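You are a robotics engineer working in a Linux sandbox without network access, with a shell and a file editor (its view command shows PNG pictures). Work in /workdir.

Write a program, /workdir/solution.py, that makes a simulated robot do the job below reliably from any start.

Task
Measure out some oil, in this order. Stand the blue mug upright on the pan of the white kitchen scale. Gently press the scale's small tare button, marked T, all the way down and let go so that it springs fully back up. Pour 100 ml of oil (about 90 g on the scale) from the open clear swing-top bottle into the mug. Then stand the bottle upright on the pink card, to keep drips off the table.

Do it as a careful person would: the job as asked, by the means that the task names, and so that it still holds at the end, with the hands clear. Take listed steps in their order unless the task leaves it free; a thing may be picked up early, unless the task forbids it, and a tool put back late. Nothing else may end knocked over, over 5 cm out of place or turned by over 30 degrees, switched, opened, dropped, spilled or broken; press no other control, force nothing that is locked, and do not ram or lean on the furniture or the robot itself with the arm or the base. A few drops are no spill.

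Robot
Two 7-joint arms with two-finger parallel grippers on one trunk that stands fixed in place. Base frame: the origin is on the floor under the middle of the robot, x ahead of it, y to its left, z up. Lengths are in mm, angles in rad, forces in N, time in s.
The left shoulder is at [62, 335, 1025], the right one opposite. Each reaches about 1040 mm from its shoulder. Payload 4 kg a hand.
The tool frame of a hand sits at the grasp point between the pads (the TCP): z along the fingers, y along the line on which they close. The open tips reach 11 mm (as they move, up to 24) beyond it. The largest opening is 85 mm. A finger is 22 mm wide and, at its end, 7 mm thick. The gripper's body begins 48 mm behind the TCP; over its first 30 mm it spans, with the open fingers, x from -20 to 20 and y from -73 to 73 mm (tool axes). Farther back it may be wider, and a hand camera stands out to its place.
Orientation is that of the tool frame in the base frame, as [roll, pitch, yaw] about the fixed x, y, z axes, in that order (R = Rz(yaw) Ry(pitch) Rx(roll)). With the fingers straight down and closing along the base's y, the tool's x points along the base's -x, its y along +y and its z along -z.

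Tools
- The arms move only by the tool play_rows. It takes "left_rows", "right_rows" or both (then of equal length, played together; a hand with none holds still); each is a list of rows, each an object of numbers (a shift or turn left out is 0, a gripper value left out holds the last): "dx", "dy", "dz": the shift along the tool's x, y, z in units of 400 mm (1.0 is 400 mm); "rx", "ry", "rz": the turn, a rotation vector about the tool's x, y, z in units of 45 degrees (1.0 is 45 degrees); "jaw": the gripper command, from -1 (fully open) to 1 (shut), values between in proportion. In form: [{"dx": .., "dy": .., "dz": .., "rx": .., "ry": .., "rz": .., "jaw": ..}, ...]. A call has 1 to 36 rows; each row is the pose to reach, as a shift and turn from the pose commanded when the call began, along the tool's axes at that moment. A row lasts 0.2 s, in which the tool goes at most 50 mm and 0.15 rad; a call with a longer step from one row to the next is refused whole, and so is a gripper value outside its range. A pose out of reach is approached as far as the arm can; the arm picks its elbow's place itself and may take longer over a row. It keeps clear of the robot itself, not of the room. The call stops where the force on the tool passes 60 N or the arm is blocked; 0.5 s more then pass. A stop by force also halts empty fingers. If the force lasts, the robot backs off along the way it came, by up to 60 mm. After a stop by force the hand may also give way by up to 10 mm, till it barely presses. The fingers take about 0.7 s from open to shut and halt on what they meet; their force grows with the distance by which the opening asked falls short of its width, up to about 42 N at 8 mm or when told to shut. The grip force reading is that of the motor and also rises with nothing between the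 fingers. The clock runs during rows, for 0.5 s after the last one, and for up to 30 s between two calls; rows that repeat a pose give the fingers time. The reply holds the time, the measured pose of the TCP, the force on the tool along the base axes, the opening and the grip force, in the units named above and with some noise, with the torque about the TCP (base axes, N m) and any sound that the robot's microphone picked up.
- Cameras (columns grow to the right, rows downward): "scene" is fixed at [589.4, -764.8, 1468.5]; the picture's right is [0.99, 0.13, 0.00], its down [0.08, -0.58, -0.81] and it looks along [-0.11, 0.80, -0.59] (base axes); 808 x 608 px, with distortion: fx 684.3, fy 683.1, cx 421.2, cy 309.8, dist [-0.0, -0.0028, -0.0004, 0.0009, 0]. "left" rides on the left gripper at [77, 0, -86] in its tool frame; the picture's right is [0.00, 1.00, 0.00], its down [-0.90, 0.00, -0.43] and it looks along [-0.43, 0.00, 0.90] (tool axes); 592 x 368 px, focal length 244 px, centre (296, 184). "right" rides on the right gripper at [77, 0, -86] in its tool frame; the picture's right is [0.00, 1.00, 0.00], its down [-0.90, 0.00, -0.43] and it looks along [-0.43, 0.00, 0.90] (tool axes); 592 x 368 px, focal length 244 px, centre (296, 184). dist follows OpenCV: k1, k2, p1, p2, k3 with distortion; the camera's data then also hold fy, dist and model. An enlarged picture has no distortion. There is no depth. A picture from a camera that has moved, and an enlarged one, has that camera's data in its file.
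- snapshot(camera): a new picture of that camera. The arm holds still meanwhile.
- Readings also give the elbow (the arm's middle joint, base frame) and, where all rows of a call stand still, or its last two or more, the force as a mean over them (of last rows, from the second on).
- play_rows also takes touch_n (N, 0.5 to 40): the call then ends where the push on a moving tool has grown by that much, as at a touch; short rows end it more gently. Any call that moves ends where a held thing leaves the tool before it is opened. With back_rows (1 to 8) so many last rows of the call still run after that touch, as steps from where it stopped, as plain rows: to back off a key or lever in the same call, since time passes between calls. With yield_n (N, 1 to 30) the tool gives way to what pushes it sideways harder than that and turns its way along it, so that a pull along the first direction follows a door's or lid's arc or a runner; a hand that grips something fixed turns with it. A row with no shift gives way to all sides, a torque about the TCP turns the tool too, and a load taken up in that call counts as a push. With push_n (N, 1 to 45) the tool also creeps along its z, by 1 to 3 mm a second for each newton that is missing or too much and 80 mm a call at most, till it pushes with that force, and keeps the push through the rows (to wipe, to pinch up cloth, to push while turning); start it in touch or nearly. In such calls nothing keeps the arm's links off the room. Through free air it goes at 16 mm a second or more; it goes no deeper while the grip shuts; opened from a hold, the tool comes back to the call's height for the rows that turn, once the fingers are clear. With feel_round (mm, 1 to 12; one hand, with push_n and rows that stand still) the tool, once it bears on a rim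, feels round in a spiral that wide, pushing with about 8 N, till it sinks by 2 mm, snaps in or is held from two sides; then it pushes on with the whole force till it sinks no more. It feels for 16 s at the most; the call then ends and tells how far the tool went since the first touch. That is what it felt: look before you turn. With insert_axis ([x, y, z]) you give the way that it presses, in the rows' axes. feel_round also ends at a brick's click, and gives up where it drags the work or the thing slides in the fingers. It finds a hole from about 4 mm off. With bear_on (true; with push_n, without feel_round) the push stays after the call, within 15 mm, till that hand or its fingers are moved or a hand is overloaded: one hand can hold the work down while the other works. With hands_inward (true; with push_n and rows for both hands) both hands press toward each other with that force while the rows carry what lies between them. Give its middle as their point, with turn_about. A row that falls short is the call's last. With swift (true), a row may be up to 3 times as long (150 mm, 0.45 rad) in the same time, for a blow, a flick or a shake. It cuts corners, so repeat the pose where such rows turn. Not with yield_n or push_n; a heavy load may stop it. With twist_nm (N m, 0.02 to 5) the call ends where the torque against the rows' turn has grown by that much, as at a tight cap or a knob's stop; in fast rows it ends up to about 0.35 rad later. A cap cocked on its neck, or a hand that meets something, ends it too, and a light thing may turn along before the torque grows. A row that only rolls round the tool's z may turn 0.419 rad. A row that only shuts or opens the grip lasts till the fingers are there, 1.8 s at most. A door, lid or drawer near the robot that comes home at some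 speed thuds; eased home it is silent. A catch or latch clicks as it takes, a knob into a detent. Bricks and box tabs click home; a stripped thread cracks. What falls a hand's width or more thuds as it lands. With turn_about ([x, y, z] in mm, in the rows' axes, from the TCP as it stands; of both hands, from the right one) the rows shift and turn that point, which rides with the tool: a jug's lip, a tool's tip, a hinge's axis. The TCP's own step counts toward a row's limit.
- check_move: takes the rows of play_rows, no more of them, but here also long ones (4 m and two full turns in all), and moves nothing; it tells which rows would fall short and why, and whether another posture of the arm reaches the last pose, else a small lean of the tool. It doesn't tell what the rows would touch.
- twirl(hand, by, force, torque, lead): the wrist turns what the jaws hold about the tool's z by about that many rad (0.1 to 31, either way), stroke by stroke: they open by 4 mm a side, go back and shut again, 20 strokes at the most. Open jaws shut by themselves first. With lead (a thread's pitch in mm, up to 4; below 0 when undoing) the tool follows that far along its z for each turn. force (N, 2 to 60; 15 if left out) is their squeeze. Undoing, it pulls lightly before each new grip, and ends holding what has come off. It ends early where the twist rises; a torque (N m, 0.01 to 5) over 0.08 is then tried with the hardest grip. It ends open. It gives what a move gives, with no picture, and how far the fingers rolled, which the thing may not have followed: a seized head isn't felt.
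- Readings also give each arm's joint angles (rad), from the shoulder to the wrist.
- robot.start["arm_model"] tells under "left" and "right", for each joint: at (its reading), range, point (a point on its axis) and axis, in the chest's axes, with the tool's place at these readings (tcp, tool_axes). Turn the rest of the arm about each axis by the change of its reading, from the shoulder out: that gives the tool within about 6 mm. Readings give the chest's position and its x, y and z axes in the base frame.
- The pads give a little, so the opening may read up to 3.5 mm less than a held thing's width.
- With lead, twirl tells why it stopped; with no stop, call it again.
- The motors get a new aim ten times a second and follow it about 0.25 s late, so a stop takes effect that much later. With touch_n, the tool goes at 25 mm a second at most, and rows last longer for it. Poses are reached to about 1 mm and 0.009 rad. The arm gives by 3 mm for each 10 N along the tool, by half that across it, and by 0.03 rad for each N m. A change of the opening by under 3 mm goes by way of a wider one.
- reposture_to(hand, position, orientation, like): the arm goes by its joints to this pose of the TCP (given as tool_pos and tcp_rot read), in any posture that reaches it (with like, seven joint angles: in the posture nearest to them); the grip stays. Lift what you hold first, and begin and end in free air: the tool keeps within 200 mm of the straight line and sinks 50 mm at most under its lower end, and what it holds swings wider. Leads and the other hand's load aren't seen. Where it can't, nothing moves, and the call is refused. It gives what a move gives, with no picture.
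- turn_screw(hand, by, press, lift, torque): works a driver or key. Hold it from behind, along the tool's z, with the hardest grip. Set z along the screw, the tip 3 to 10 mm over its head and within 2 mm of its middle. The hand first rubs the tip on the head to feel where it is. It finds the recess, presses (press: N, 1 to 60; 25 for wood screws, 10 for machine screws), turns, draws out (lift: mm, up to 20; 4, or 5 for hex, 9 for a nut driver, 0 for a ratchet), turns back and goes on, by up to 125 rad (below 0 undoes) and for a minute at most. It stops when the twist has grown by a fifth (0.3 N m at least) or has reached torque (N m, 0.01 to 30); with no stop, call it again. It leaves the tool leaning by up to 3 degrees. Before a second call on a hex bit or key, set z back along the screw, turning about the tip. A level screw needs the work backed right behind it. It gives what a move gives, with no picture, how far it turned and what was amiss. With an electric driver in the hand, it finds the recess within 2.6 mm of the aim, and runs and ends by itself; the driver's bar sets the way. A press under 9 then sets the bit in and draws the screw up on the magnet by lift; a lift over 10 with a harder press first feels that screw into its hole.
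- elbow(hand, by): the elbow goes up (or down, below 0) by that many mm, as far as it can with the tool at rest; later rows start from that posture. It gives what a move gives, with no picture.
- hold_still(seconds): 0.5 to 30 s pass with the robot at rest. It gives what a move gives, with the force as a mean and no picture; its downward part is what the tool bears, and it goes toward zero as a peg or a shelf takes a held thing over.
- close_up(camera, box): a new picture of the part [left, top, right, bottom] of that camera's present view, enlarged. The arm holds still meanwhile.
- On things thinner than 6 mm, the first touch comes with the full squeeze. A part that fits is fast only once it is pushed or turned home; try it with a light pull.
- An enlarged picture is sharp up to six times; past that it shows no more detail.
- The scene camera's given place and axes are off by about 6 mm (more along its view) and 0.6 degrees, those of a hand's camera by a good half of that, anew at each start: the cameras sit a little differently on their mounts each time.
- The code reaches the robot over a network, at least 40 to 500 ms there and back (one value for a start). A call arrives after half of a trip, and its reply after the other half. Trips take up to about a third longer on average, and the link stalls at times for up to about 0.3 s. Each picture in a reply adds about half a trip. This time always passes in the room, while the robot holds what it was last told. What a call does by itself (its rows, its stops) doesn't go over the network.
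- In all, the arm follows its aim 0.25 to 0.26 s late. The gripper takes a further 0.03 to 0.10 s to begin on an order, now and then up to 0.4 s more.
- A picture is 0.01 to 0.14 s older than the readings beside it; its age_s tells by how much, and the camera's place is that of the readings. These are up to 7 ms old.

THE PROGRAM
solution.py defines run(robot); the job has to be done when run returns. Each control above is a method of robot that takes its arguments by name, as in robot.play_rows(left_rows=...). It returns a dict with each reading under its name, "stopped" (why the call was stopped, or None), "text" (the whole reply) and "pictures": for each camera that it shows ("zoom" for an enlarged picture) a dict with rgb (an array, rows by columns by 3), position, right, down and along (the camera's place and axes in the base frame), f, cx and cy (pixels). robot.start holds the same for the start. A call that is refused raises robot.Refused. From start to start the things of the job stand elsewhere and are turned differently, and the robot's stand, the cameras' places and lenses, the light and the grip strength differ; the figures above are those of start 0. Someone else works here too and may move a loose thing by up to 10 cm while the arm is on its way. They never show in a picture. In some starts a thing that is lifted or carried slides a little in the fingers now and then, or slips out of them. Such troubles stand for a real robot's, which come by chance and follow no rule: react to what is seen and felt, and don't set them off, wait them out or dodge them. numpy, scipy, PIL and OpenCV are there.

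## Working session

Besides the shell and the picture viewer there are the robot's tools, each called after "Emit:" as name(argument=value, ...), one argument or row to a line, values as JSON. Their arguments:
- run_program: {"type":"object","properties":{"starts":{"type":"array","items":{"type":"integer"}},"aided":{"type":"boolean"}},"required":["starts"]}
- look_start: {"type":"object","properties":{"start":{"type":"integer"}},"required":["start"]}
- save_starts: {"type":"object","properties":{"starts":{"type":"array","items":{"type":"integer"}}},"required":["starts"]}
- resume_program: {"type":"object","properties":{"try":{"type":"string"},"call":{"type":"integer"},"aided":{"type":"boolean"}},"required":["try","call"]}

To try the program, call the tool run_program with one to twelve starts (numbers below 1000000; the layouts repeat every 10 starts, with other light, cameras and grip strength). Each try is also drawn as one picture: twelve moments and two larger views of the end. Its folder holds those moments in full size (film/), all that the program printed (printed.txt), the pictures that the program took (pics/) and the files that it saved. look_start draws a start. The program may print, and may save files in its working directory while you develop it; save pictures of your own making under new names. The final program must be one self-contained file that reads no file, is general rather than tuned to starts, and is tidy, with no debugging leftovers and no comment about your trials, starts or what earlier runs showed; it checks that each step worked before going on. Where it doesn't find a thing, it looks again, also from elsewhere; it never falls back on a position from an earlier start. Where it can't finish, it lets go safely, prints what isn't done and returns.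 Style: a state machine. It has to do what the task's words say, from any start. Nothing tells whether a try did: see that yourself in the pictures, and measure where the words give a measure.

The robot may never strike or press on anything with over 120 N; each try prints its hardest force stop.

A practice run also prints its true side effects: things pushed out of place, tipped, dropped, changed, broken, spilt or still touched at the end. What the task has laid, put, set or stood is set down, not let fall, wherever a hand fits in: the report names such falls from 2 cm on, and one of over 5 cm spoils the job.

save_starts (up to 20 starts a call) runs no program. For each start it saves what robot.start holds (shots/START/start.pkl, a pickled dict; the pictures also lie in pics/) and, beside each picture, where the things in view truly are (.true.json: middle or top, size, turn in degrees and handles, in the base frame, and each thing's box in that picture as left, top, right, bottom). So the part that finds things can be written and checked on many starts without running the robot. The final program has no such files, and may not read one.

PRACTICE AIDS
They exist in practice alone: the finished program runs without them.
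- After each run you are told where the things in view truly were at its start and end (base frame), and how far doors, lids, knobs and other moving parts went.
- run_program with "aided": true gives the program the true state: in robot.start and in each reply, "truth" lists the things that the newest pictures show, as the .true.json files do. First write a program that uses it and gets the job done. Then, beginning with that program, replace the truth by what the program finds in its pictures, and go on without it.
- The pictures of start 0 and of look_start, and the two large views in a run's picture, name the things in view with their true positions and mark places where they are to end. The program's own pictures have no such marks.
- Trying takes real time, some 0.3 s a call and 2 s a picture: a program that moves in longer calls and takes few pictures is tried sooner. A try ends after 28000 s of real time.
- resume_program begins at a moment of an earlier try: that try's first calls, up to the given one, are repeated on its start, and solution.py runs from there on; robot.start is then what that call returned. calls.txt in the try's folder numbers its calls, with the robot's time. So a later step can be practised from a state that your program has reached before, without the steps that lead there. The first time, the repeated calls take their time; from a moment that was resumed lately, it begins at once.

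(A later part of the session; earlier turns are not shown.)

View /workdir/tmp/m0.png

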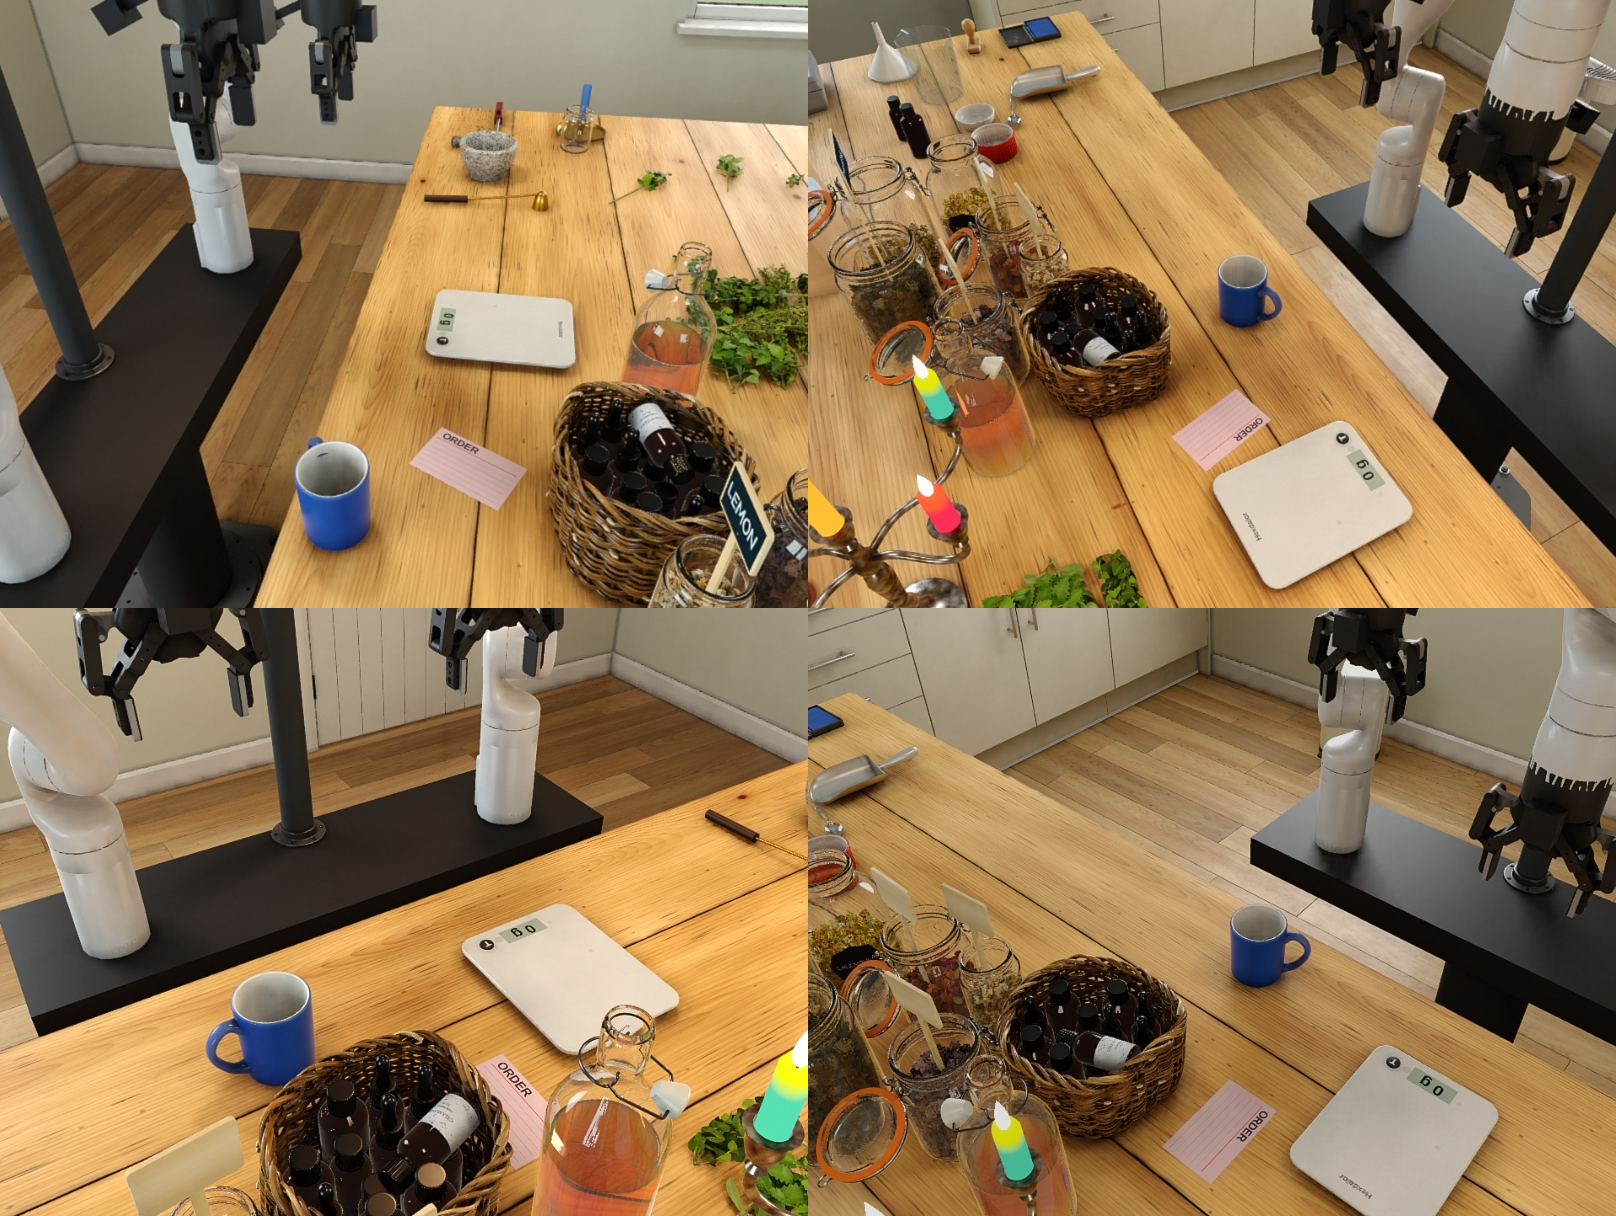

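View /workdir/tmp/m1.png

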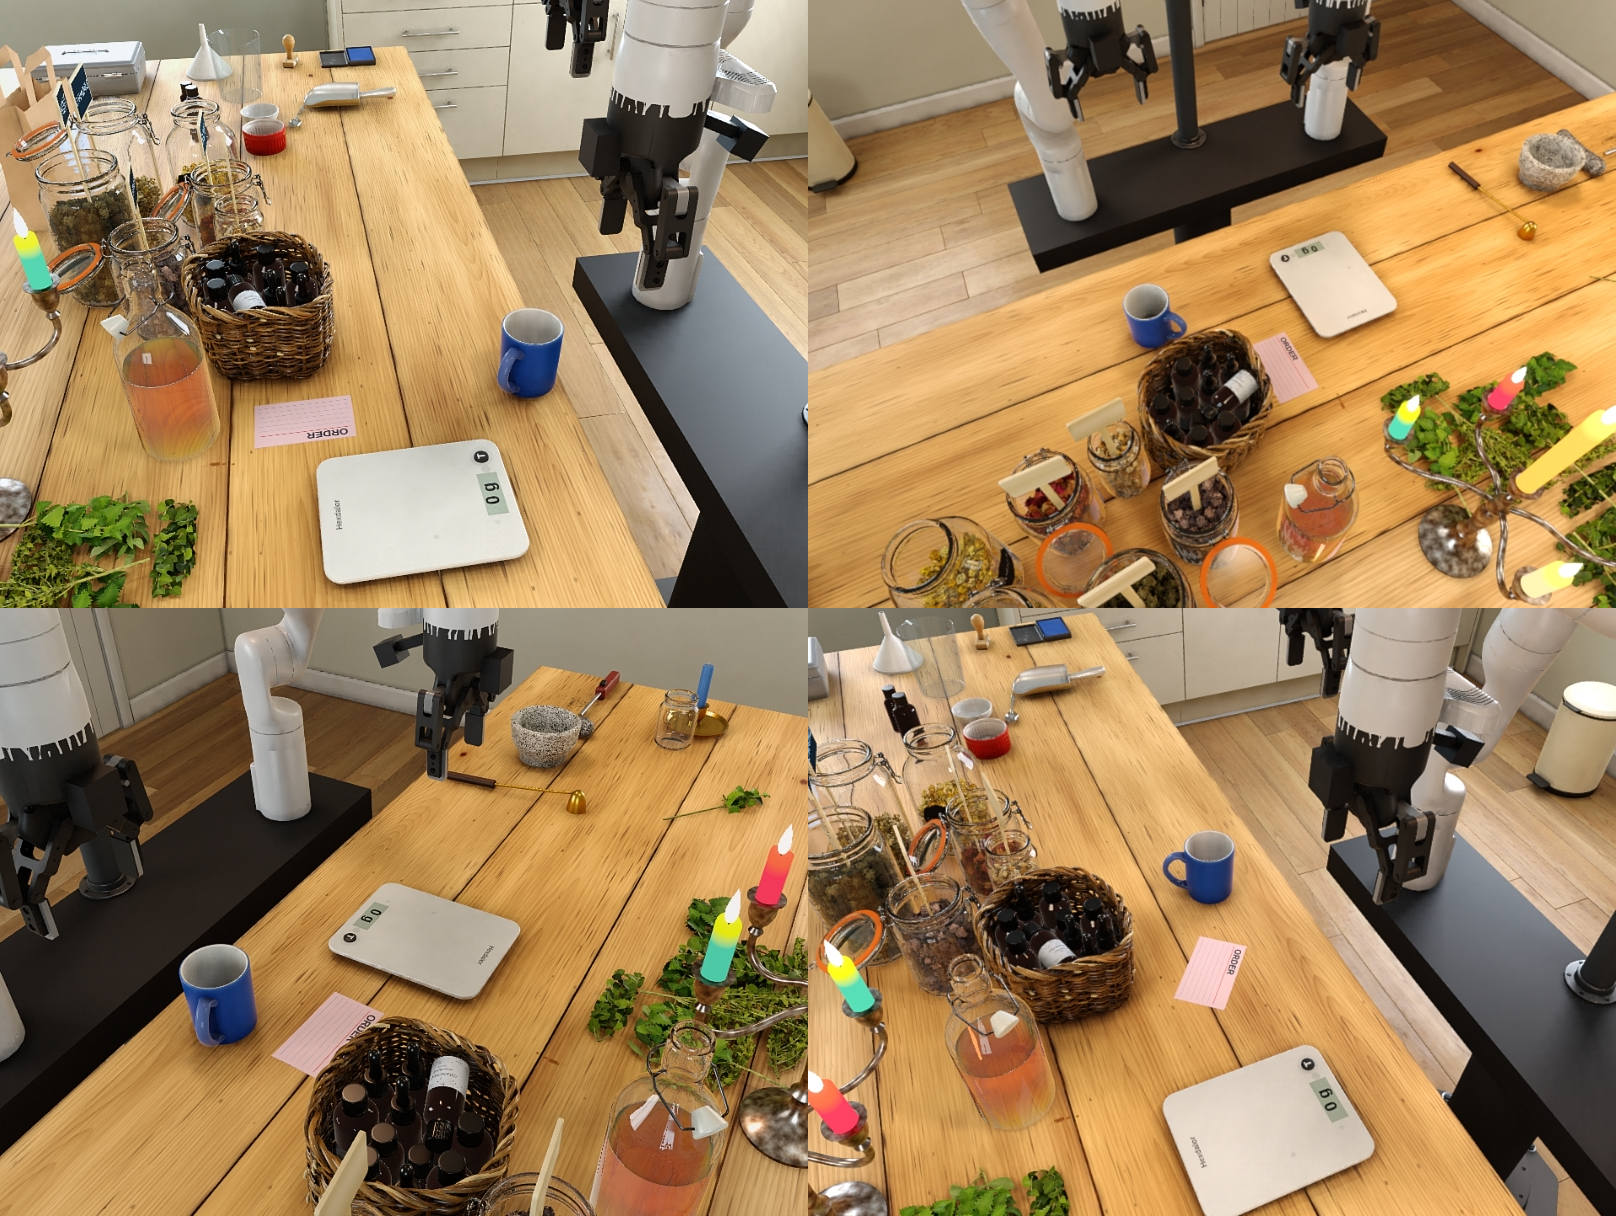

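View /workdir/tmp/m2.png

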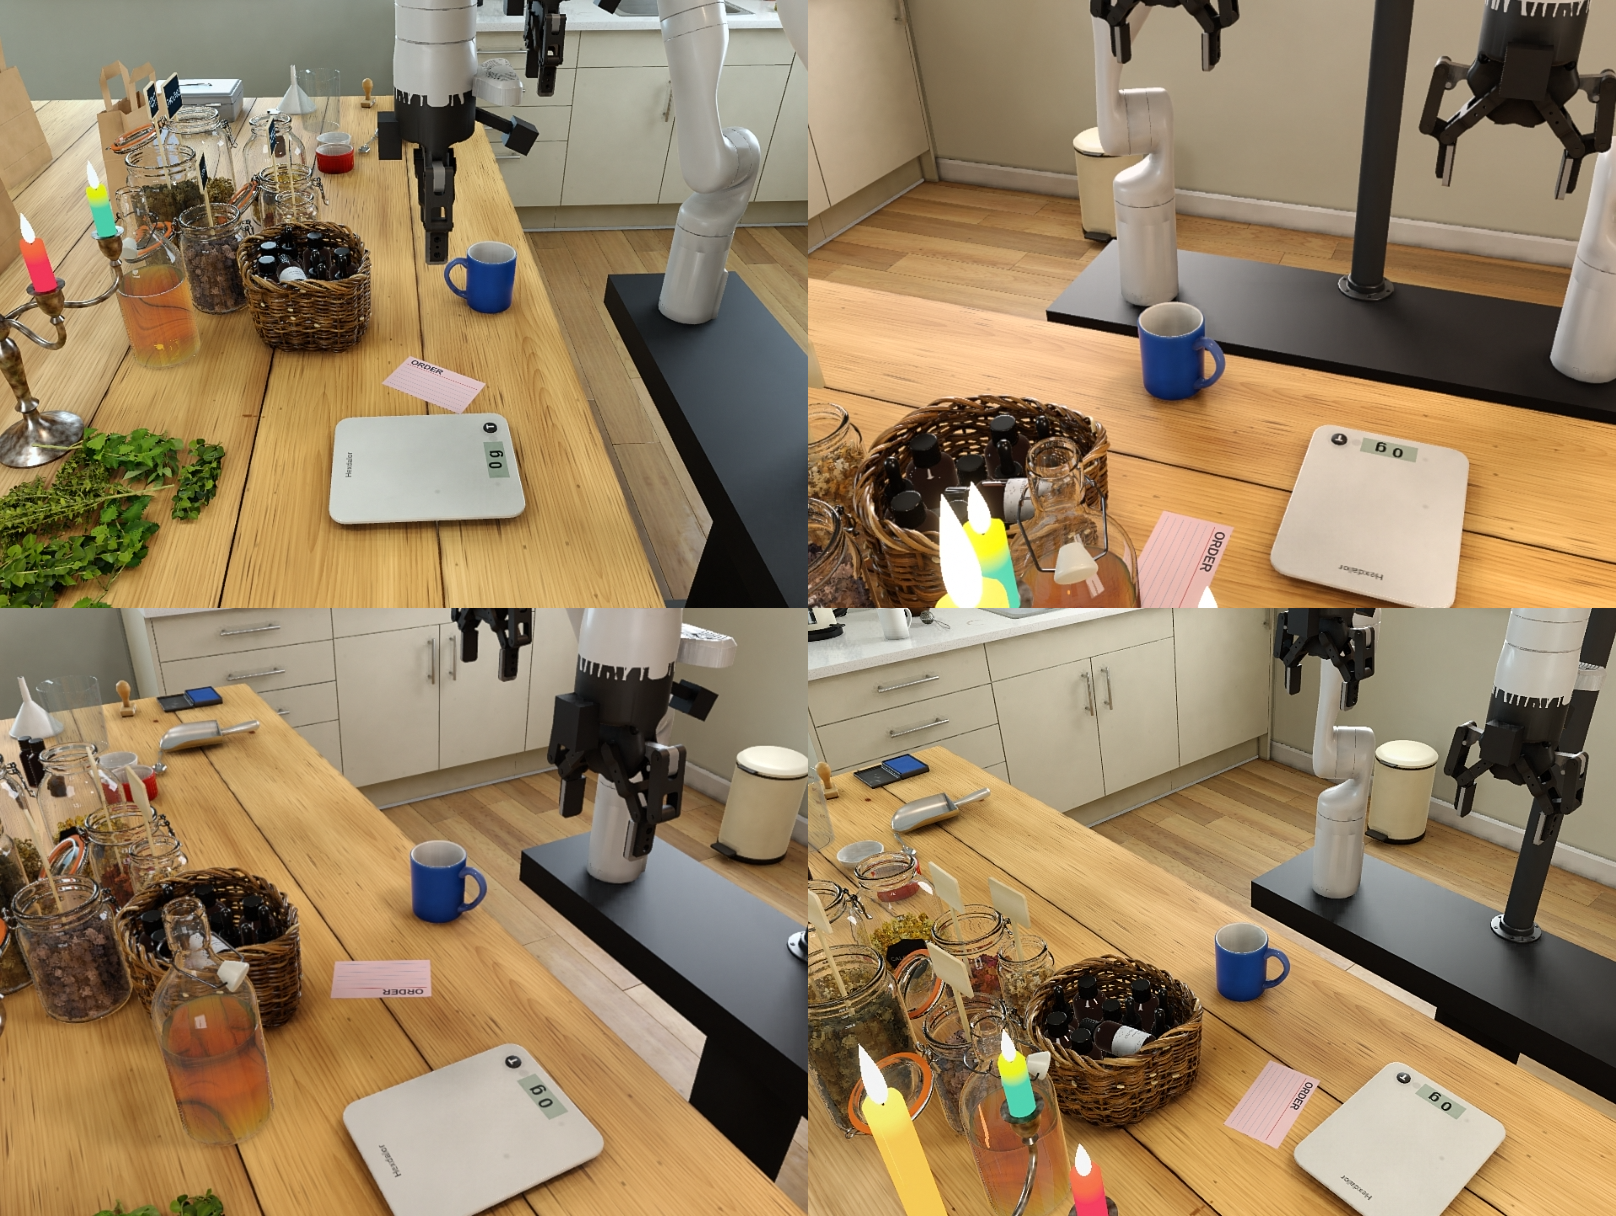

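```bash
cd /workdir; python3 -c "
import json,pickle
for i in range(20):
    th={}
    for c in ['scene','left','right']:
        for t in json.load(open(f'shots/{i}/pics/000_{c}.true.json'))['things']: th[t['name']]=t
    d=pickle.load(open(f'shots/{i}/start.pkl','rb'))
    print(i,'L',d['left_tool_pos'],'R',d['right_tool_pos'],d['chest position'])
    for n,t in th.items():
        print('    ',n,t.get('centre',t.get('top')),t.get('size'),t.get('yaw'),t.get('handles',''),t.get('shut_open',''))
"
```

```text
0 L [358.8, 113.0, 1148.7] R [330.8, -179.2, 1222.2] [-0.1, -0.1, 1024.7]
     mug [422.0, -268.0, 847.0] [116.0, 78.0, 95.0] 123.0 [[393.0, -223.0, 855.0]] 
     kitchen scale pan [618.0, 100.0, 818.0] [146.0, 140.0] -90.0  
     kitchen scale tare button [514.0, 45.0, 819.0] None None [[514.0, 45.0, 821.0]] [0.0, 2.0]
     swing-top bottle [809.0, -47.0, 930.0] [97.0, 97.0, 260.0] 7.0  
     order card [572.0, -176.0, 800.0] [127.0, 76.0, 0.0] -26.0  
     kitchen scale [600.0, 100.0, 809.0] [170.0, 220.0, 18.0] -90.0  
1 L [357.0, 118.4, 1188.5] R [340.8, -159.3, 1206.8] [0.0, -0.0, 1024.7]
     mug [459.0, -182.0, 847.0] [116.0, 78.0, 95.0] 114.0 [[437.0, -133.0, 855.0]] 
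     kitchen scale pan [568.0, 150.0, 818.0] [146.0, 140.0] -90.0  
     kitchen scale tare button [464.0, 95.0, 819.0] None None [[464.0, 95.0, 821.0]] [0.0, 2.0]
     swing-top bottle [893.0, -123.0, 930.0] [97.0, 97.0, 260.0] 15.0  
     order card [601.0, -9.0, 800.0] [127.0, 76.0, 0.0] 15.0  
     kitchen scale [550.0, 150.0, 809.0] [170.0, 220.0, 18.0] -90.0  
     bottle cap [657.0, -195.0, 913.0] [24.0, 24.0, 18.0] 3.0  
     dropper cap [655.0, -153.0, 875.0] [24.0, 24.0, 125.0] -117.0  
2 L [370.1, 67.8, 1143.5] R [381.8, -257.0, 1179.7] [0.0, 0.1, 1024.7]
     mug [443.0, -260.0, 847.0] [116.0, 78.0, 95.0] -85.0 [[448.0, -313.0, 855.0]] 
     kitchen scale pan [518.0, 100.0, 818.0] [146.0, 140.0] -90.0  
     kitchen scale tare button [414.0, 45.0, 819.0] None None [[414.0, 45.0, 821.0]] [0.0, 2.0]
     swing-top bottle [765.0, -92.0, 930.0] [97.0, 97.0, 260.0] -90.0  
     order card [620.0, -70.0, 800.0] [127.0, 76.0, 0.0] 0.0  
     bottle cap [647.0, -259.0, 894.0] [24.0, 24.0, 18.0] 108.0  
     kitchen scale [500.0, 100.0, 809.0] [170.0, 220.0, 18.0] -90.0  
     dropper cap [645.0, -220.0, 875.0] [24.0, 24.0, 125.0] 73.0  
     oil bottle [682.0, -203.0, 904.0] [37.0, 37.0, 93.0] -161.0  
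     lemon sign [694.0, -390.0, 928.0] [73.0, 22.0, 242.0] -84.0  
     dropper bottle [605.0, -203.0, 853.0] [37.0, 37.0, 93.0] -117.0  
3 L [443.8, 120.0, 1106.1] R [338.3, -164.1, 1180.5] [-0.1, 0.0, 1025.0]
     mug [473.0, -185.0, 847.0] [116.0, 78.0, 95.0] 115.0 [[451.0, -136.0, 855.0]] 
     kitchen scale pan [618.0, 100.0, 818.0] [146.0, 140.0] -90.0  
     kitchen scale tare button [514.0, 45.0, 819.0] None None [[514.0, 45.0, 821.0]] [0.0, 2.0]
     swing-top bottle [934.0, -161.0, 930.0] [97.0, 97.0, 260.0] -177.0  
     order card [720.0, -70.0, 800.0] [127.0, 76.0, 0.0] 0.0  
     kitchen scale [600.0, 100.0, 809.0] [170.0, 220.0, 18.0] -90.0  
4 L [359.6, 110.9, 1143.7] R [330.9, -178.5, 1220.9] [-0.1, 0.1, 1024.8]
     mug [379.0, -83.0, 847.0] [116.0, 78.0, 95.0] 45.0 [[417.0, -46.0, 855.0]] 
     kitchen scale pan [568.0, 100.0, 818.0] [146.0, 140.0] -90.0  
     kitchen scale tare button [464.0, 45.0, 819.0] None None [[464.0, 45.0, 821.0]] [0.0, 2.0]
     swing-top bottle [824.0, -70.0, 930.0] [97.0, 97.0, 260.0] -97.0  
     order card [670.0, -70.0, 800.0] [127.0, 76.0, 0.0] 0.0  
     kitchen scale [550.0, 100.0, 809.0] [170.0, 220.0, 18.0] -90.0  
5 L [458.4, 37.0, 1179.2] R [372.7, -269.3, 1195.6] [0.1, -0.0, 1024.8]
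     mug [516.0, -292.0, 847.0] [116.0, 78.0, 95.0] 40.0 [[557.0, -258.0, 855.0]] 
     kitchen scale pan [568.0, 50.0, 818.0] [146.0, 140.0] -90.0  
     kitchen scale tare button [464.0, -5.0, 819.0] None None [[464.0, -5.0, 821.0]] [0.0, 2.0]
     swing-top bottle [934.0, -217.0, 930.0] [97.0, 97.0, 260.0] 129.0  
     order card [670.0, -120.0, 800.0] [127.0, 76.0, 0.0] 0.0  
     kitchen scale [550.0, 50.0, 809.0] [170.0, 220.0, 18.0] -90.0  
     bottle cap [697.0, -309.0, 894.0] [24.0, 24.0, 18.0] 108.0  
     dropper cap [695.0, -270.0, 875.0] [24.0, 24.0, 125.0] 73.0  
     oil bottle [657.0, -295.0, 863.0] [44.0, 44.0, 112.0] 3.0  
6 L [541.7, 41.9, 1105.9] R [406.4, -361.3, 1129.8] [0.1, -0.1, 1025.0]
     mug [362.0, -213.0, 847.0] [116.0, 78.0, 95.0] -66.0 [[385.0, -262.0, 855.0]] 
     kitchen scale pan [518.0, 50.0, 818.0] [146.0, 140.0] -90.0  
     kitchen scale tare button [414.0, -5.0, 819.0] None None [[414.0, -5.0, 821.0]] [0.0, 2.0]
     swing-top bottle [876.0, -213.0, 930.0] [97.0, 97.0, 260.0] -167.0  
     order card [476.0, -152.0, 800.0] [127.0, 76.0, 0.0] -93.0  
     kitchen scale [500.0, 50.0, 809.0] [170.0, 220.0, 18.0] -90.0  
     bottle cap [647.0, -309.0, 894.0] [24.0, 24.0, 18.0] 108.0  
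     dropper cap [633.0, -227.0, 875.0] [24.0, 24.0, 125.0] -134.0  
     lemon sign [694.0, -440.0, 928.0] [73.0, 22.0, 242.0] -84.0  
     oil bottle [607.0, -295.0, 863.0] [44.0, 44.0, 112.0] 3.0  
     candle [894.0, 11.0, 1068.0] [22.0, 22.0, 73.0] -90.0  
     dropper bottle [605.0, -253.0, 853.0] [37.0, 37.0, 93.0] -117.0  
7 L [459.8, 9.6, 1183.6] R [334.3, -316.2, 1191.3] [0.1, -0.1, 1024.8]
     mug [466.0, -382.0, 847.0] [116.0, 78.0, 95.0] -14.0 [[518.0, -396.0, 855.0]] 
     kitchen scale pan [568.0, 50.0, 818.0] [146.0, 140.0] -90.0  
     kitchen scale tare button [464.0, -5.0, 819.0] None None [[464.0, -5.0, 821.0]] [0.0, 2.0]
     swing-top bottle [822.0, -116.0, 930.0] [97.0, 97.0, 260.0] -10.0  
     order card [514.0, -213.0, 800.0] [127.0, 76.0, 0.0] 51.0  
     kitchen scale [550.0, 50.0, 809.0] [170.0, 220.0, 18.0] -90.0  
     bottle stopper [804.0, -83.0, 996.0] None None [[803.0, -80.0, 995.0]] [0.0, 115.0]
     bottle cap [657.0, -295.0, 913.0] [24.0, 24.0, 18.0] 3.0  
     wire lever [832.0, -135.0, 1017.0] None None [[836.0, -143.0, 1017.0]] [34.0, 0.0]
     dropper cap [655.0, -253.0, 875.0] [24.0, 24.0, 125.0] -117.0  
8 L [539.8, 64.0, 1106.3] R [374.1, -267.8, 1171.1] [0.1, 0.0, 1024.8]
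     mug [441.0, -280.0, 847.0] [116.0, 78.0, 95.0] 1.0 [[494.0, -279.0, 855.0]] 
     kitchen scale pan [568.0, 100.0, 818.0] [146.0, 140.0] -90.0  
     kitchen scale tare button [464.0, 45.0, 819.0] None None [[464.0, 45.0, 821.0]] [0.0, 2.0]
     swing-top bottle [923.0, -166.0, 930.0] [97.0, 97.0, 260.0] -45.0  
     order card [528.0, -70.0, 800.0] [127.0, 76.0, 0.0] 146.0  
     kitchen scale [550.0, 100.0, 809.0] [170.0, 220.0, 18.0] -90.0  
     dropper cap [695.0, -220.0, 875.0] [24.0, 24.0, 125.0] 73.0  
     oil bottle [719.0, -180.0, 845.0] [33.0, 33.0, 77.0] -42.0  
     bottle cap [731.0, -212.0, 878.0] [24.0, 24.0, 18.0] 157.0  
     dropper bottle [655.0, -203.0, 853.0] [37.0, 37.0, 93.0] -117.0  
     candle [944.0, 61.0, 1068.0] [22.0, 22.0, 73.0] -90.0  
9 L [429.0, 165.1, 1151.3] R [332.6, -175.9, 1201.8] [0.1, -0.2, 1024.8]
     mug [356.0, -158.0, 847.0] [116.0, 78.0, 95.0] 73.0 [[372.0, -107.0, 855.0]] 
     kitchen scale pan [518.0, 100.0, 818.0] [146.0, 140.0] -90.0  
     kitchen scale tare button [414.0, 45.0, 819.0] None None [[414.0, 45.0, 821.0]] [0.0, 2.0]
     swing-top bottle [765.0, -91.0, 930.0] [97.0, 97.0, 260.0] -90.0  
     order card [620.0, -70.0, 800.0] [127.0, 76.0, 0.0] 0.0  
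     kitchen scale [500.0, 100.0, 809.0] [170.0, 220.0, 18.0] -90.0  
     bottle cap [653.0, -301.0, 913.0] [24.0, 24.0, 18.0] 162.0  
     dropper cap [645.0, -220.0, 875.0] [24.0, 24.0, 125.0] 73.0  
     wire lever [748.0, -104.0, 1017.0] None None [[742.0, -110.0, 1017.0]] [34.0, 0.0]
     oil bottle [607.0, -245.0, 863.0] [44.0, 44.0, 112.0] 3.0  
10 L [455.1, 67.5, 1106.0] R [366.9, -277.6, 1153.3] [-0.0, -0.0, 1024.7]
     mug [422.0, -268.0, 847.0] [116.0, 78.0, 95.0] 123.0 [[393.0, -223.0, 855.0]] 
     kitchen scale pan [618.0, 100.0, 818.0] [146.0, 140.0] -90.0  
     kitchen scale tare button [514.0, 45.0, 819.0] None None [[514.0, 45.0, 821.0]] [0.0, 2.0]
     swing-top bottle [809.0, -47.0, 930.0] [97.0, 97.0, 260.0] 7.0  
     order card [572.0, -176.0, 800.0] [127.0, 76.0, 0.0] -26.0  
     kitchen scale [600.0, 100.0, 809.0] [170.0, 220.0, 18.0] -90.0  
     bottle stopper [782.0, -21.0, 996.0] None None [[780.0, -18.0, 995.0]] [0.0, 115.0]
     wire lever [824.0, -62.0, 1017.0] None None [[830.0, -68.0, 1017.0]] [34.0, 0.0]
     bottle cap [707.0, -245.0, 913.0] [24.0, 24.0, 18.0] 3.0  
     dropper cap [733.0, -178.0, 875.0] [24.0, 24.0, 125.0] -134.0  
11 L [362.0, 102.1, 1161.5] R [320.4, -197.0, 1224.7] [-0.1, 0.0, 1024.7]
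     mug [459.0, -182.0, 847.0] [116.0, 78.0, 95.0] 114.0 [[437.0, -133.0, 855.0]] 
     kitchen scale pan [568.0, 150.0, 818.0] [146.0, 140.0] -90.0  
     kitchen scale tare button [464.0, 95.0, 819.0] None None [[464.0, 95.0, 821.0]] [0.0, 2.0]
     swing-top bottle [893.0, -123.0, 930.0] [97.0, 97.0, 260.0] 15.0  
     order card [601.0, -9.0, 800.0] [127.0, 76.0, 0.0] 15.0  
     kitchen scale [550.0, 150.0, 809.0] [170.0, 220.0, 18.0] -90.0  
12 L [369.4, 70.8, 1145.0] R [377.4, -262.5, 1185.6] [-0.1, 0.1, 1025.0]
     mug [443.0, -260.0, 847.0] [116.0, 78.0, 95.0] -85.0 [[448.0, -313.0, 855.0]] 
     kitchen scale pan [518.0, 100.0, 818.0] [146.0, 140.0] -90.0  
     kitchen scale tare button [414.0, 45.0, 819.0] None None [[414.0, 45.0, 821.0]] [0.0, 2.0]
     swing-top bottle [765.0, -91.0, 930.0] [97.0, 97.0, 260.0] -90.0  
     order card [620.0, -70.0, 800.0] [127.0, 76.0, 0.0] 0.0  
     bottle cap [647.0, -259.0, 894.0] [24.0, 24.0, 18.0] 108.0  
     kitchen scale [500.0, 100.0, 809.0] [170.0, 220.0, 18.0] -90.0  
     dropper cap [645.0, -220.0, 875.0] [24.0, 24.0, 125.0] 73.0  
     oil bottle [682.0, -202.0, 904.0] [37.0, 37.0, 93.0] -161.0  
     lemon sign [694.0, -390.0, 928.0] [73.0, 22.0, 242.0] -84.0  
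     dropper bottle [605.0, -203.0, 853.0] [37.0, 37.0, 93.0] -117.0  
13 L [448.1, 102.7, 1106.0] R [322.1, -194.1, 1214.0] [0.1, -0.1, 1024.8]
     mug [473.0, -185.0, 847.0] [116.0, 78.0, 95.0] 115.0 [[451.0, -136.0, 855.0]] 
     kitchen scale pan [618.0, 100.0, 818.0] [146.0, 140.0] -90.0  
     kitchen scale tare button [514.0, 45.0, 819.0] None None [[514.0, 45.0, 821.0]] [0.0, 2.0]
     swing-top bottle [934.0, -161.0, 930.0] [97.0, 97.0, 260.0] -177.0  
     order card [720.0, -70.0, 800.0] [127.0, 76.0, 0.0] 0.0  
     kitchen scale [600.0, 100.0, 809.0] [170.0, 220.0, 18.0] -90.0  
14 L [342.7, 155.4, 1209.3] R [335.0, -171.0, 1184.1] [-0.0, -0.2, 1024.9]
     mug [379.0, -83.0, 847.0] [116.0, 78.0, 95.0] 45.0 [[417.0, -46.0, 855.0]] 
     kitchen scale pan [568.0, 100.0, 818.0] [146.0, 140.0] -90.0  
     kitchen scale tare button [464.0, 45.0, 819.0] None None [[464.0, 45.0, 821.0]] [0.0, 2.0]
     swing-top bottle [824.0, -70.0, 930.0] [97.0, 97.0, 260.0] -97.0  
     order card [670.0, -70.0, 800.0] [127.0, 76.0, 0.0] 0.0  
     bottle cap [657.0, -245.0, 913.0] [24.0, 24.0, 18.0] 3.0  
     dropper cap [655.0, -203.0, 875.0] [24.0, 24.0, 125.0] -117.0  
15 L [370.2, 65.5, 1168.7] R [364.6, -279.8, 1213.2] [0.0, -0.2, 1024.9]
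     mug [516.0, -292.0, 847.0] [116.0, 78.0, 95.0] 40.0 [[557.0, -258.0, 855.0]] 
     kitchen scale pan [568.0, 50.0, 818.0] [146.0, 140.0] -90.0  
     kitchen scale tare button [464.0, -5.0, 819.0] None None [[464.0, -5.0, 821.0]] [0.0, 2.0]
     swing-top bottle [934.0, -217.0, 930.0] [97.0, 97.0, 260.0] 129.0  
     order card [670.0, -120.0, 800.0] [127.0, 76.0, 0.0] 0.0  
     kitchen scale [550.0, 50.0, 809.0] [170.0, 220.0, 18.0] -90.0  
     bottle cap [657.0, -295.0, 913.0] [24.0, 24.0, 18.0] 3.0  
     dropper cap [655.0, -253.0, 875.0] [24.0, 24.0, 125.0] -117.0  
16 L [368.6, 75.5, 1188.9] R [357.0, -289.8, 1194.1] [0.1, 0.1, 1024.7]
     mug [362.0, -213.0, 847.0] [116.0, 78.0, 95.0] -66.0 [[385.0, -262.0, 855.0]] 
     kitchen scale pan [518.0, 50.0, 818.0] [146.0, 140.0] -90.0  
     kitchen scale tare button [414.0, -5.0, 819.0] None None [[414.0, -5.0, 821.0]] [0.0, 2.0]
     swing-top bottle [876.0, -213.0, 930.0] [97.0, 97.0, 260.0] -167.0  
     order card [476.0, -152.0, 800.0] [127.0, 76.0, 0.0] -93.0  
     bottle cap [647.0, -309.0, 894.0] [24.0, 24.0, 18.0] 108.0  
     dropper cap [645.0, -270.0, 875.0] [24.0, 24.0, 125.0] 73.0  
     kitchen scale [500.0, 50.0, 809.0] [170.0, 220.0, 18.0] -90.0  
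     oil bottle [682.0, -253.0, 904.0] [37.0, 37.0, 93.0] -161.0  
     dropper bottle [605.0, -253.0, 853.0] [37.0, 37.0, 93.0] -117.0  
     lemon sign [694.0, -440.0, 928.0] [73.0, 22.0, 242.0] -84.0  
17 L [372.2, 53.7, 1186.7] R [377.1, -263.7, 1151.5] [0.1, -0.1, 1024.7]
     mug [466.0, -382.0, 847.0] [116.0, 78.0, 95.0] -14.0 [[518.0, -396.0, 855.0]] 
     kitchen scale pan [568.0, 50.0, 818.0] [146.0, 140.0] -90.0  
     kitchen scale tare button [464.0, -5.0, 819.0] None None [[464.0, -5.0, 821.0]] [0.0, 2.0]
     swing-top bottle [822.0, -116.0, 930.0] [97.0, 97.0, 260.0] -10.0  
     order card [514.0, -213.0, 800.0] [127.0, 76.0, 0.0] 51.0  
     bottle cap [719.0, -230.0, 878.0] [24.0, 24.0, 18.0] -42.0  
     dropper cap [695.0, -270.0, 875.0] [24.0, 24.0, 125.0] 73.0  
     oil bottle [732.0, -253.0, 904.0] [37.0, 37.0, 93.0] -161.0  
     dropper bottle [655.0, -253.0, 853.0] [37.0, 37.0, 93.0] -117.0  
     kitchen scale [550.0, 50.0, 809.0] [170.0, 220.0, 18.0] -90.0  
18 L [456.8, 53.5, 1183.3] R [402.8, -221.3, 1141.8] [-0.3, -0.0, 1024.8]
     mug [441.0, -280.0, 847.0] [116.0, 78.0, 95.0] 1.0 [[494.0, -279.0, 855.0]] 
     kitchen scale pan [568.0, 100.0, 818.0] [146.0, 140.0] -90.0  
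     kitchen scale tare button [464.0, 45.0, 819.0] None None [[464.0, 45.0, 821.0]] [0.0, 2.0]
     swing-top bottle [923.0, -166.0, 930.0] [97.0, 97.0, 260.0] -45.0  
     order card [528.0, -70.0, 800.0] [127.0, 76.0, 0.0] 146.0  
     bottle cap [697.0, -259.0, 894.0] [24.0, 24.0, 18.0] 108.0  
     dropper cap [695.0, -220.0, 875.0] [24.0, 24.0, 125.0] 73.0  
     oil bottle [732.0, -203.0, 904.0] [37.0, 37.0, 93.0] -161.0  
     kitchen scale [550.0, 100.0, 809.0] [170.0, 220.0, 18.0] -90.0  
     dropper bottle [683.0, -178.0, 853.0] [37.0, 37.0, 93.0] -134.0  
19 L [361.0, 105.7, 1157.7] R [310.5, -212.2, 1213.4] [-0.0, -0.0, 1024.7]
     mug [356.0, -158.0, 847.0] [116.0, 78.0, 95.0] 73.0 [[372.0, -107.0, 855.0]] 
     kitchen scale pan [518.0, 100.0, 818.0] [146.0, 140.0] -90.0  
     kitchen scale tare button [414.0, 45.0, 819.0] None None [[414.0, 45.0, 821.0]] [0.0, 2.0]
     swing-top bottle [765.0, -92.0, 930.0] [97.0, 97.0, 260.0] -90.0  
     order card [620.0, -70.0, 800.0] [127.0, 76.0, 0.0] 0.0  
     kitchen scale [500.0, 100.0, 809.0] [170.0, 220.0, 18.0] -90.0  
     bottle cap [607.0, -245.0, 913.0] [24.0, 24.0, 18.0] 3.0  
     dropper cap [605.0, -203.0, 875.0] [24.0, 24.0, 125.0] -117.0  
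```

```bash
cd /workdir; python3 -c "
import cv2,numpy as np
for c in ['left','right']:
    ims=[cv2.imread(f'shots/{i}/pics/000_{c}.png') for i in range(9)]
    cv2.imwrite(f'tmp/h_{c}.png',np.vstack([np.hstack(ims[k*3:k*3+3]) for k in range(3)]))
"
cat > solution.py <<'E'
import numpy as np, json
def proj(c,P):
    d=np.array(P,float)-c['position']
    return c['cx']+c['f']*(d@c['right'])/(d@c['along']), c['cy']+c['f']*(d@c['down'])/(d@c['along'])
def run(robot):
    s=robot.start
    print(s['truth'])
    print([k for k in dir(robot) if not k.startswith('_')])
    T={t['name']:t for t in s['truth']} if isinstance(s['truth'],list) else None
    c=s['pictures']['scene']
    b=T['swing-top bottle']['centre']
    for z,h in ((930,130),(1020,60)):
        u,v=proj(c,[b[0],b[1],z])
        r=robot.close_up(camera='scene',box=[int(u-h),int(v-h),int(u+h),int(v+h)])
        print(r['text'], {k:(v if k!='rgb' else v.shape) for k,v in r['pictures']['zoom'].items()})
    b=T['kitchen scale tare button']['centre']
    u,v=proj(c,b)
    r=robot.close_up(camera='scene',box=[int(u-60),int(v-60),int(u+60),int(v+60)])
    r=robot.play_rows(left_rows=[{'dx':0.0,'jaw':1}])
    print(r['text'], r['pictures'].keys(), r.keys())
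E
```

```text
(no output)
```

Emit:
run_program(
  starts=[10],
  aided=true,
)

```text
start 10: the program ran to its end; ended at 2 s after 4 calls; force stops 0; side effects: none; picture: runs/002_start10/film.png
truly, at the start (base frame, mm): mug middle [422.0, -268.0, 847.0], turned 123.0 degrees; kitchen scale pan top [618.0, 100.0, 818.0], turned -90.0 degrees; kitchen scale tare button middle [514.0, 45.0, 819.0], slid to -0.0 (shut 0.0, open 2.0); swing-top bottle middle [809.0, -47.0, 930.0], turned 7.0 degrees; order card middle [572.0, -176.0, 800.0], turned -26.0 degrees; kitchen scale middle [600.0, 100.0, 809.0], turned -90.0 degrees; bottle stopper middle [782.0, -21.0, 996.0], turned to 115.0 degrees (shut 0.0, open 115.0); wire lever middle [824.0, -62.0, 1017.0], turned to 0.1 degrees (shut 34.0, open 0.0); bottle cap middle [707.0, -245.0, 913.0], turned 3.0 degrees; dropper cap middle [705.0, -203.0, 875.0], turned -117.0 degrees; dropper cap middle [733.0, -178.0, 875.0], turned -134.0 degrees
truly, at the end (base frame, mm): mug middle [422.0, -268.0, 847.0], turned 123.0 degrees; kitchen scale pan top [618.0, 100.0, 818.0], turned -90.0 degrees; kitchen scale tare button middle [514.0, 45.0, 819.0], slid to -0.0 (shut 0.0, open 2.0); swing-top bottle middle [809.0, -47.0, 930.0], turned 7.0 degrees; order card middle [572.0, -176.0, 800.0], turned -26.0 degrees; kitchen scale middle [600.0, 100.0, 809.0], turned -90.0 degrees; bottle stopper middle [782.0, -21.0, 996.0], turned to 115.0 degrees (shut 0.0, open 115.0); wire lever middle [824.0, -62.0, 1017.0], turned to 0.1 degrees (shut 34.0, open 0.0); bottle cap middle [707.0, -245.0, 913.0], turned 3.0 degrees; dropper cap middle [705.0, -203.0, 875.0], turned -117.0 degrees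; dropper cap middle [733.0, -178.0, 875.0], turned -134.0 degrees
truly, parts that move: kitchen scale tare button slides from 0 (shut) to 2 (open) mm: -0 at the start, -0 to -0 on the way, -0 at the end; bottle stopper turns from 0 (shut) to 115 (open) degrees: 115 at the start, 115 to 115 on the way, 115 at the end; wire lever turns from 34 (shut) to 0 (open) degrees: 0.1 at the start, 0.1 to 0.1 on the way, 0.1 at the end
830.0, -68.0, 1017.0]], 'moves': 'turns', 'axis': [0.7, 0.71, 0.0], 'pivot': [809.0, -47.0, 1026.0], 'now': 0.1, 'shut_open': [34.0, 0.0]}, {'name': 'bottle cap', 'centre': [707.0, -245.0, 913.0], 'size': [24.0, 24.0, 18.0], 'yaw': 3.0, 'tilt': 0, 'foot_top_z': [904.0, 922.0]}, {'name': 'dropper cap', 'centre': [705.0, -203.0, 875.0], 'size': [24.0, 24.0, 125.0], 'yaw': -117.0, 'tilt': 0, 'foot_top_z': [813.0, 937.0]}, {'name': 'dropper cap', 'centre': [733.0, -178.0, 875.0], 'size': [24.0, 24.0, 125.0], 'yaw': -134.0, 'tilt': 0, 'foot_top_z': [813.0, 937.0]}]
['Refused', 'start']
2.34 times; it has an f, cx and cy of its own {'position': array([ 867.3,  534.9, 1421.1]), 'right': array([-0.8881,  0.4597,  0.    ]), 'down': array([ 0.2565,  0.4955, -0.8298]), 'along': array([-0.3815, -0.7369, -0.558 ]), 'f': 1760.0, 'cx': 930.6, 'cy': 51.0, 'age_s': 0.113, 'rgb': (609, 808, 3)}
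5.06 times; it has an f, cx and cy of its own {'position': array([ 867.3,  534.9, 1421.1]), 'right': array([-0.8881,  0.4597,  0.    ]), 'down': array([ 0.2565,  0.4955, -0.8298]), 'along': array([-0.3815, -0.7369, -0.558 ]), 'f': 3816.1, 'cx': 1626.6, 'cy': 140.9, 'age_s': 0.127, 'rgb': (609, 808, 3)}
t: 2.2
left_tool_pos: [455.1, 67.5, 1106.0]
left_tcp_rot: [3.142, 0.0, 3.141]
left_ft_force: [0.1, 0.3, -0.2]
left_mean force: [0.16, 0.11, -0.02]
left_wrist_torque: [-0.02, -0.03, -0.02]
left_width: 0.0
left_grip_force: 26.8
left_joint angles: [0.426, 0.405, -0.26, 1.169, 0.101, 1.58, 2.475]
left_elbow: [213.3, 267.6, 1410.2]
right_tool_pos: [366.9, -277.6, 1153.3]
right_tcp_rot: [3.142, 0.0, 3.14]
right_ft_force: [-0.4, 0.7, 0.1]
right_mean force: [-0.05, -0.05, -0.03]
right_wrist_torque: [0.01, -0.01, 0.03]
right_width: 85.4
right_grip_force: 0.1
right_joint angles: [2.037, -0.503, 1.182, 1.548, 0.471, 1.773, 2.34]
right_elbow: [160.2, -502.5, 1398.0]
left joints allow a turn about the tool's z of: [0.698, -6.283]
chest position: [-0.0, -0.0, 1024.7]
chest axes: [[1.0, 0.0, 0.0], [0.0, 1.0, 0.0], [0.0, 0.0, 1.0]] dict_keys([]) dict_keys(['stopped', 'text', 't', 'left_tool_pos', 'left_tcp_rot', 'left_ft_force', 'left_mean force', 'left_wrist_torque', 'left_width', 'left_grip_force', 'left_joint angles', 'left_elbow', 'right_tool_pos', 'right_tcp_rot', 'right_ft_force', 'right_mean force', 'right_wrist_torque', 'right_width', 'right_grip_force', 'right_joint angles', 'right_elbow', "left joints allow a turn about the tool's z of", 'chest position', 'chest axes', 'truth', 'pictures'])
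```

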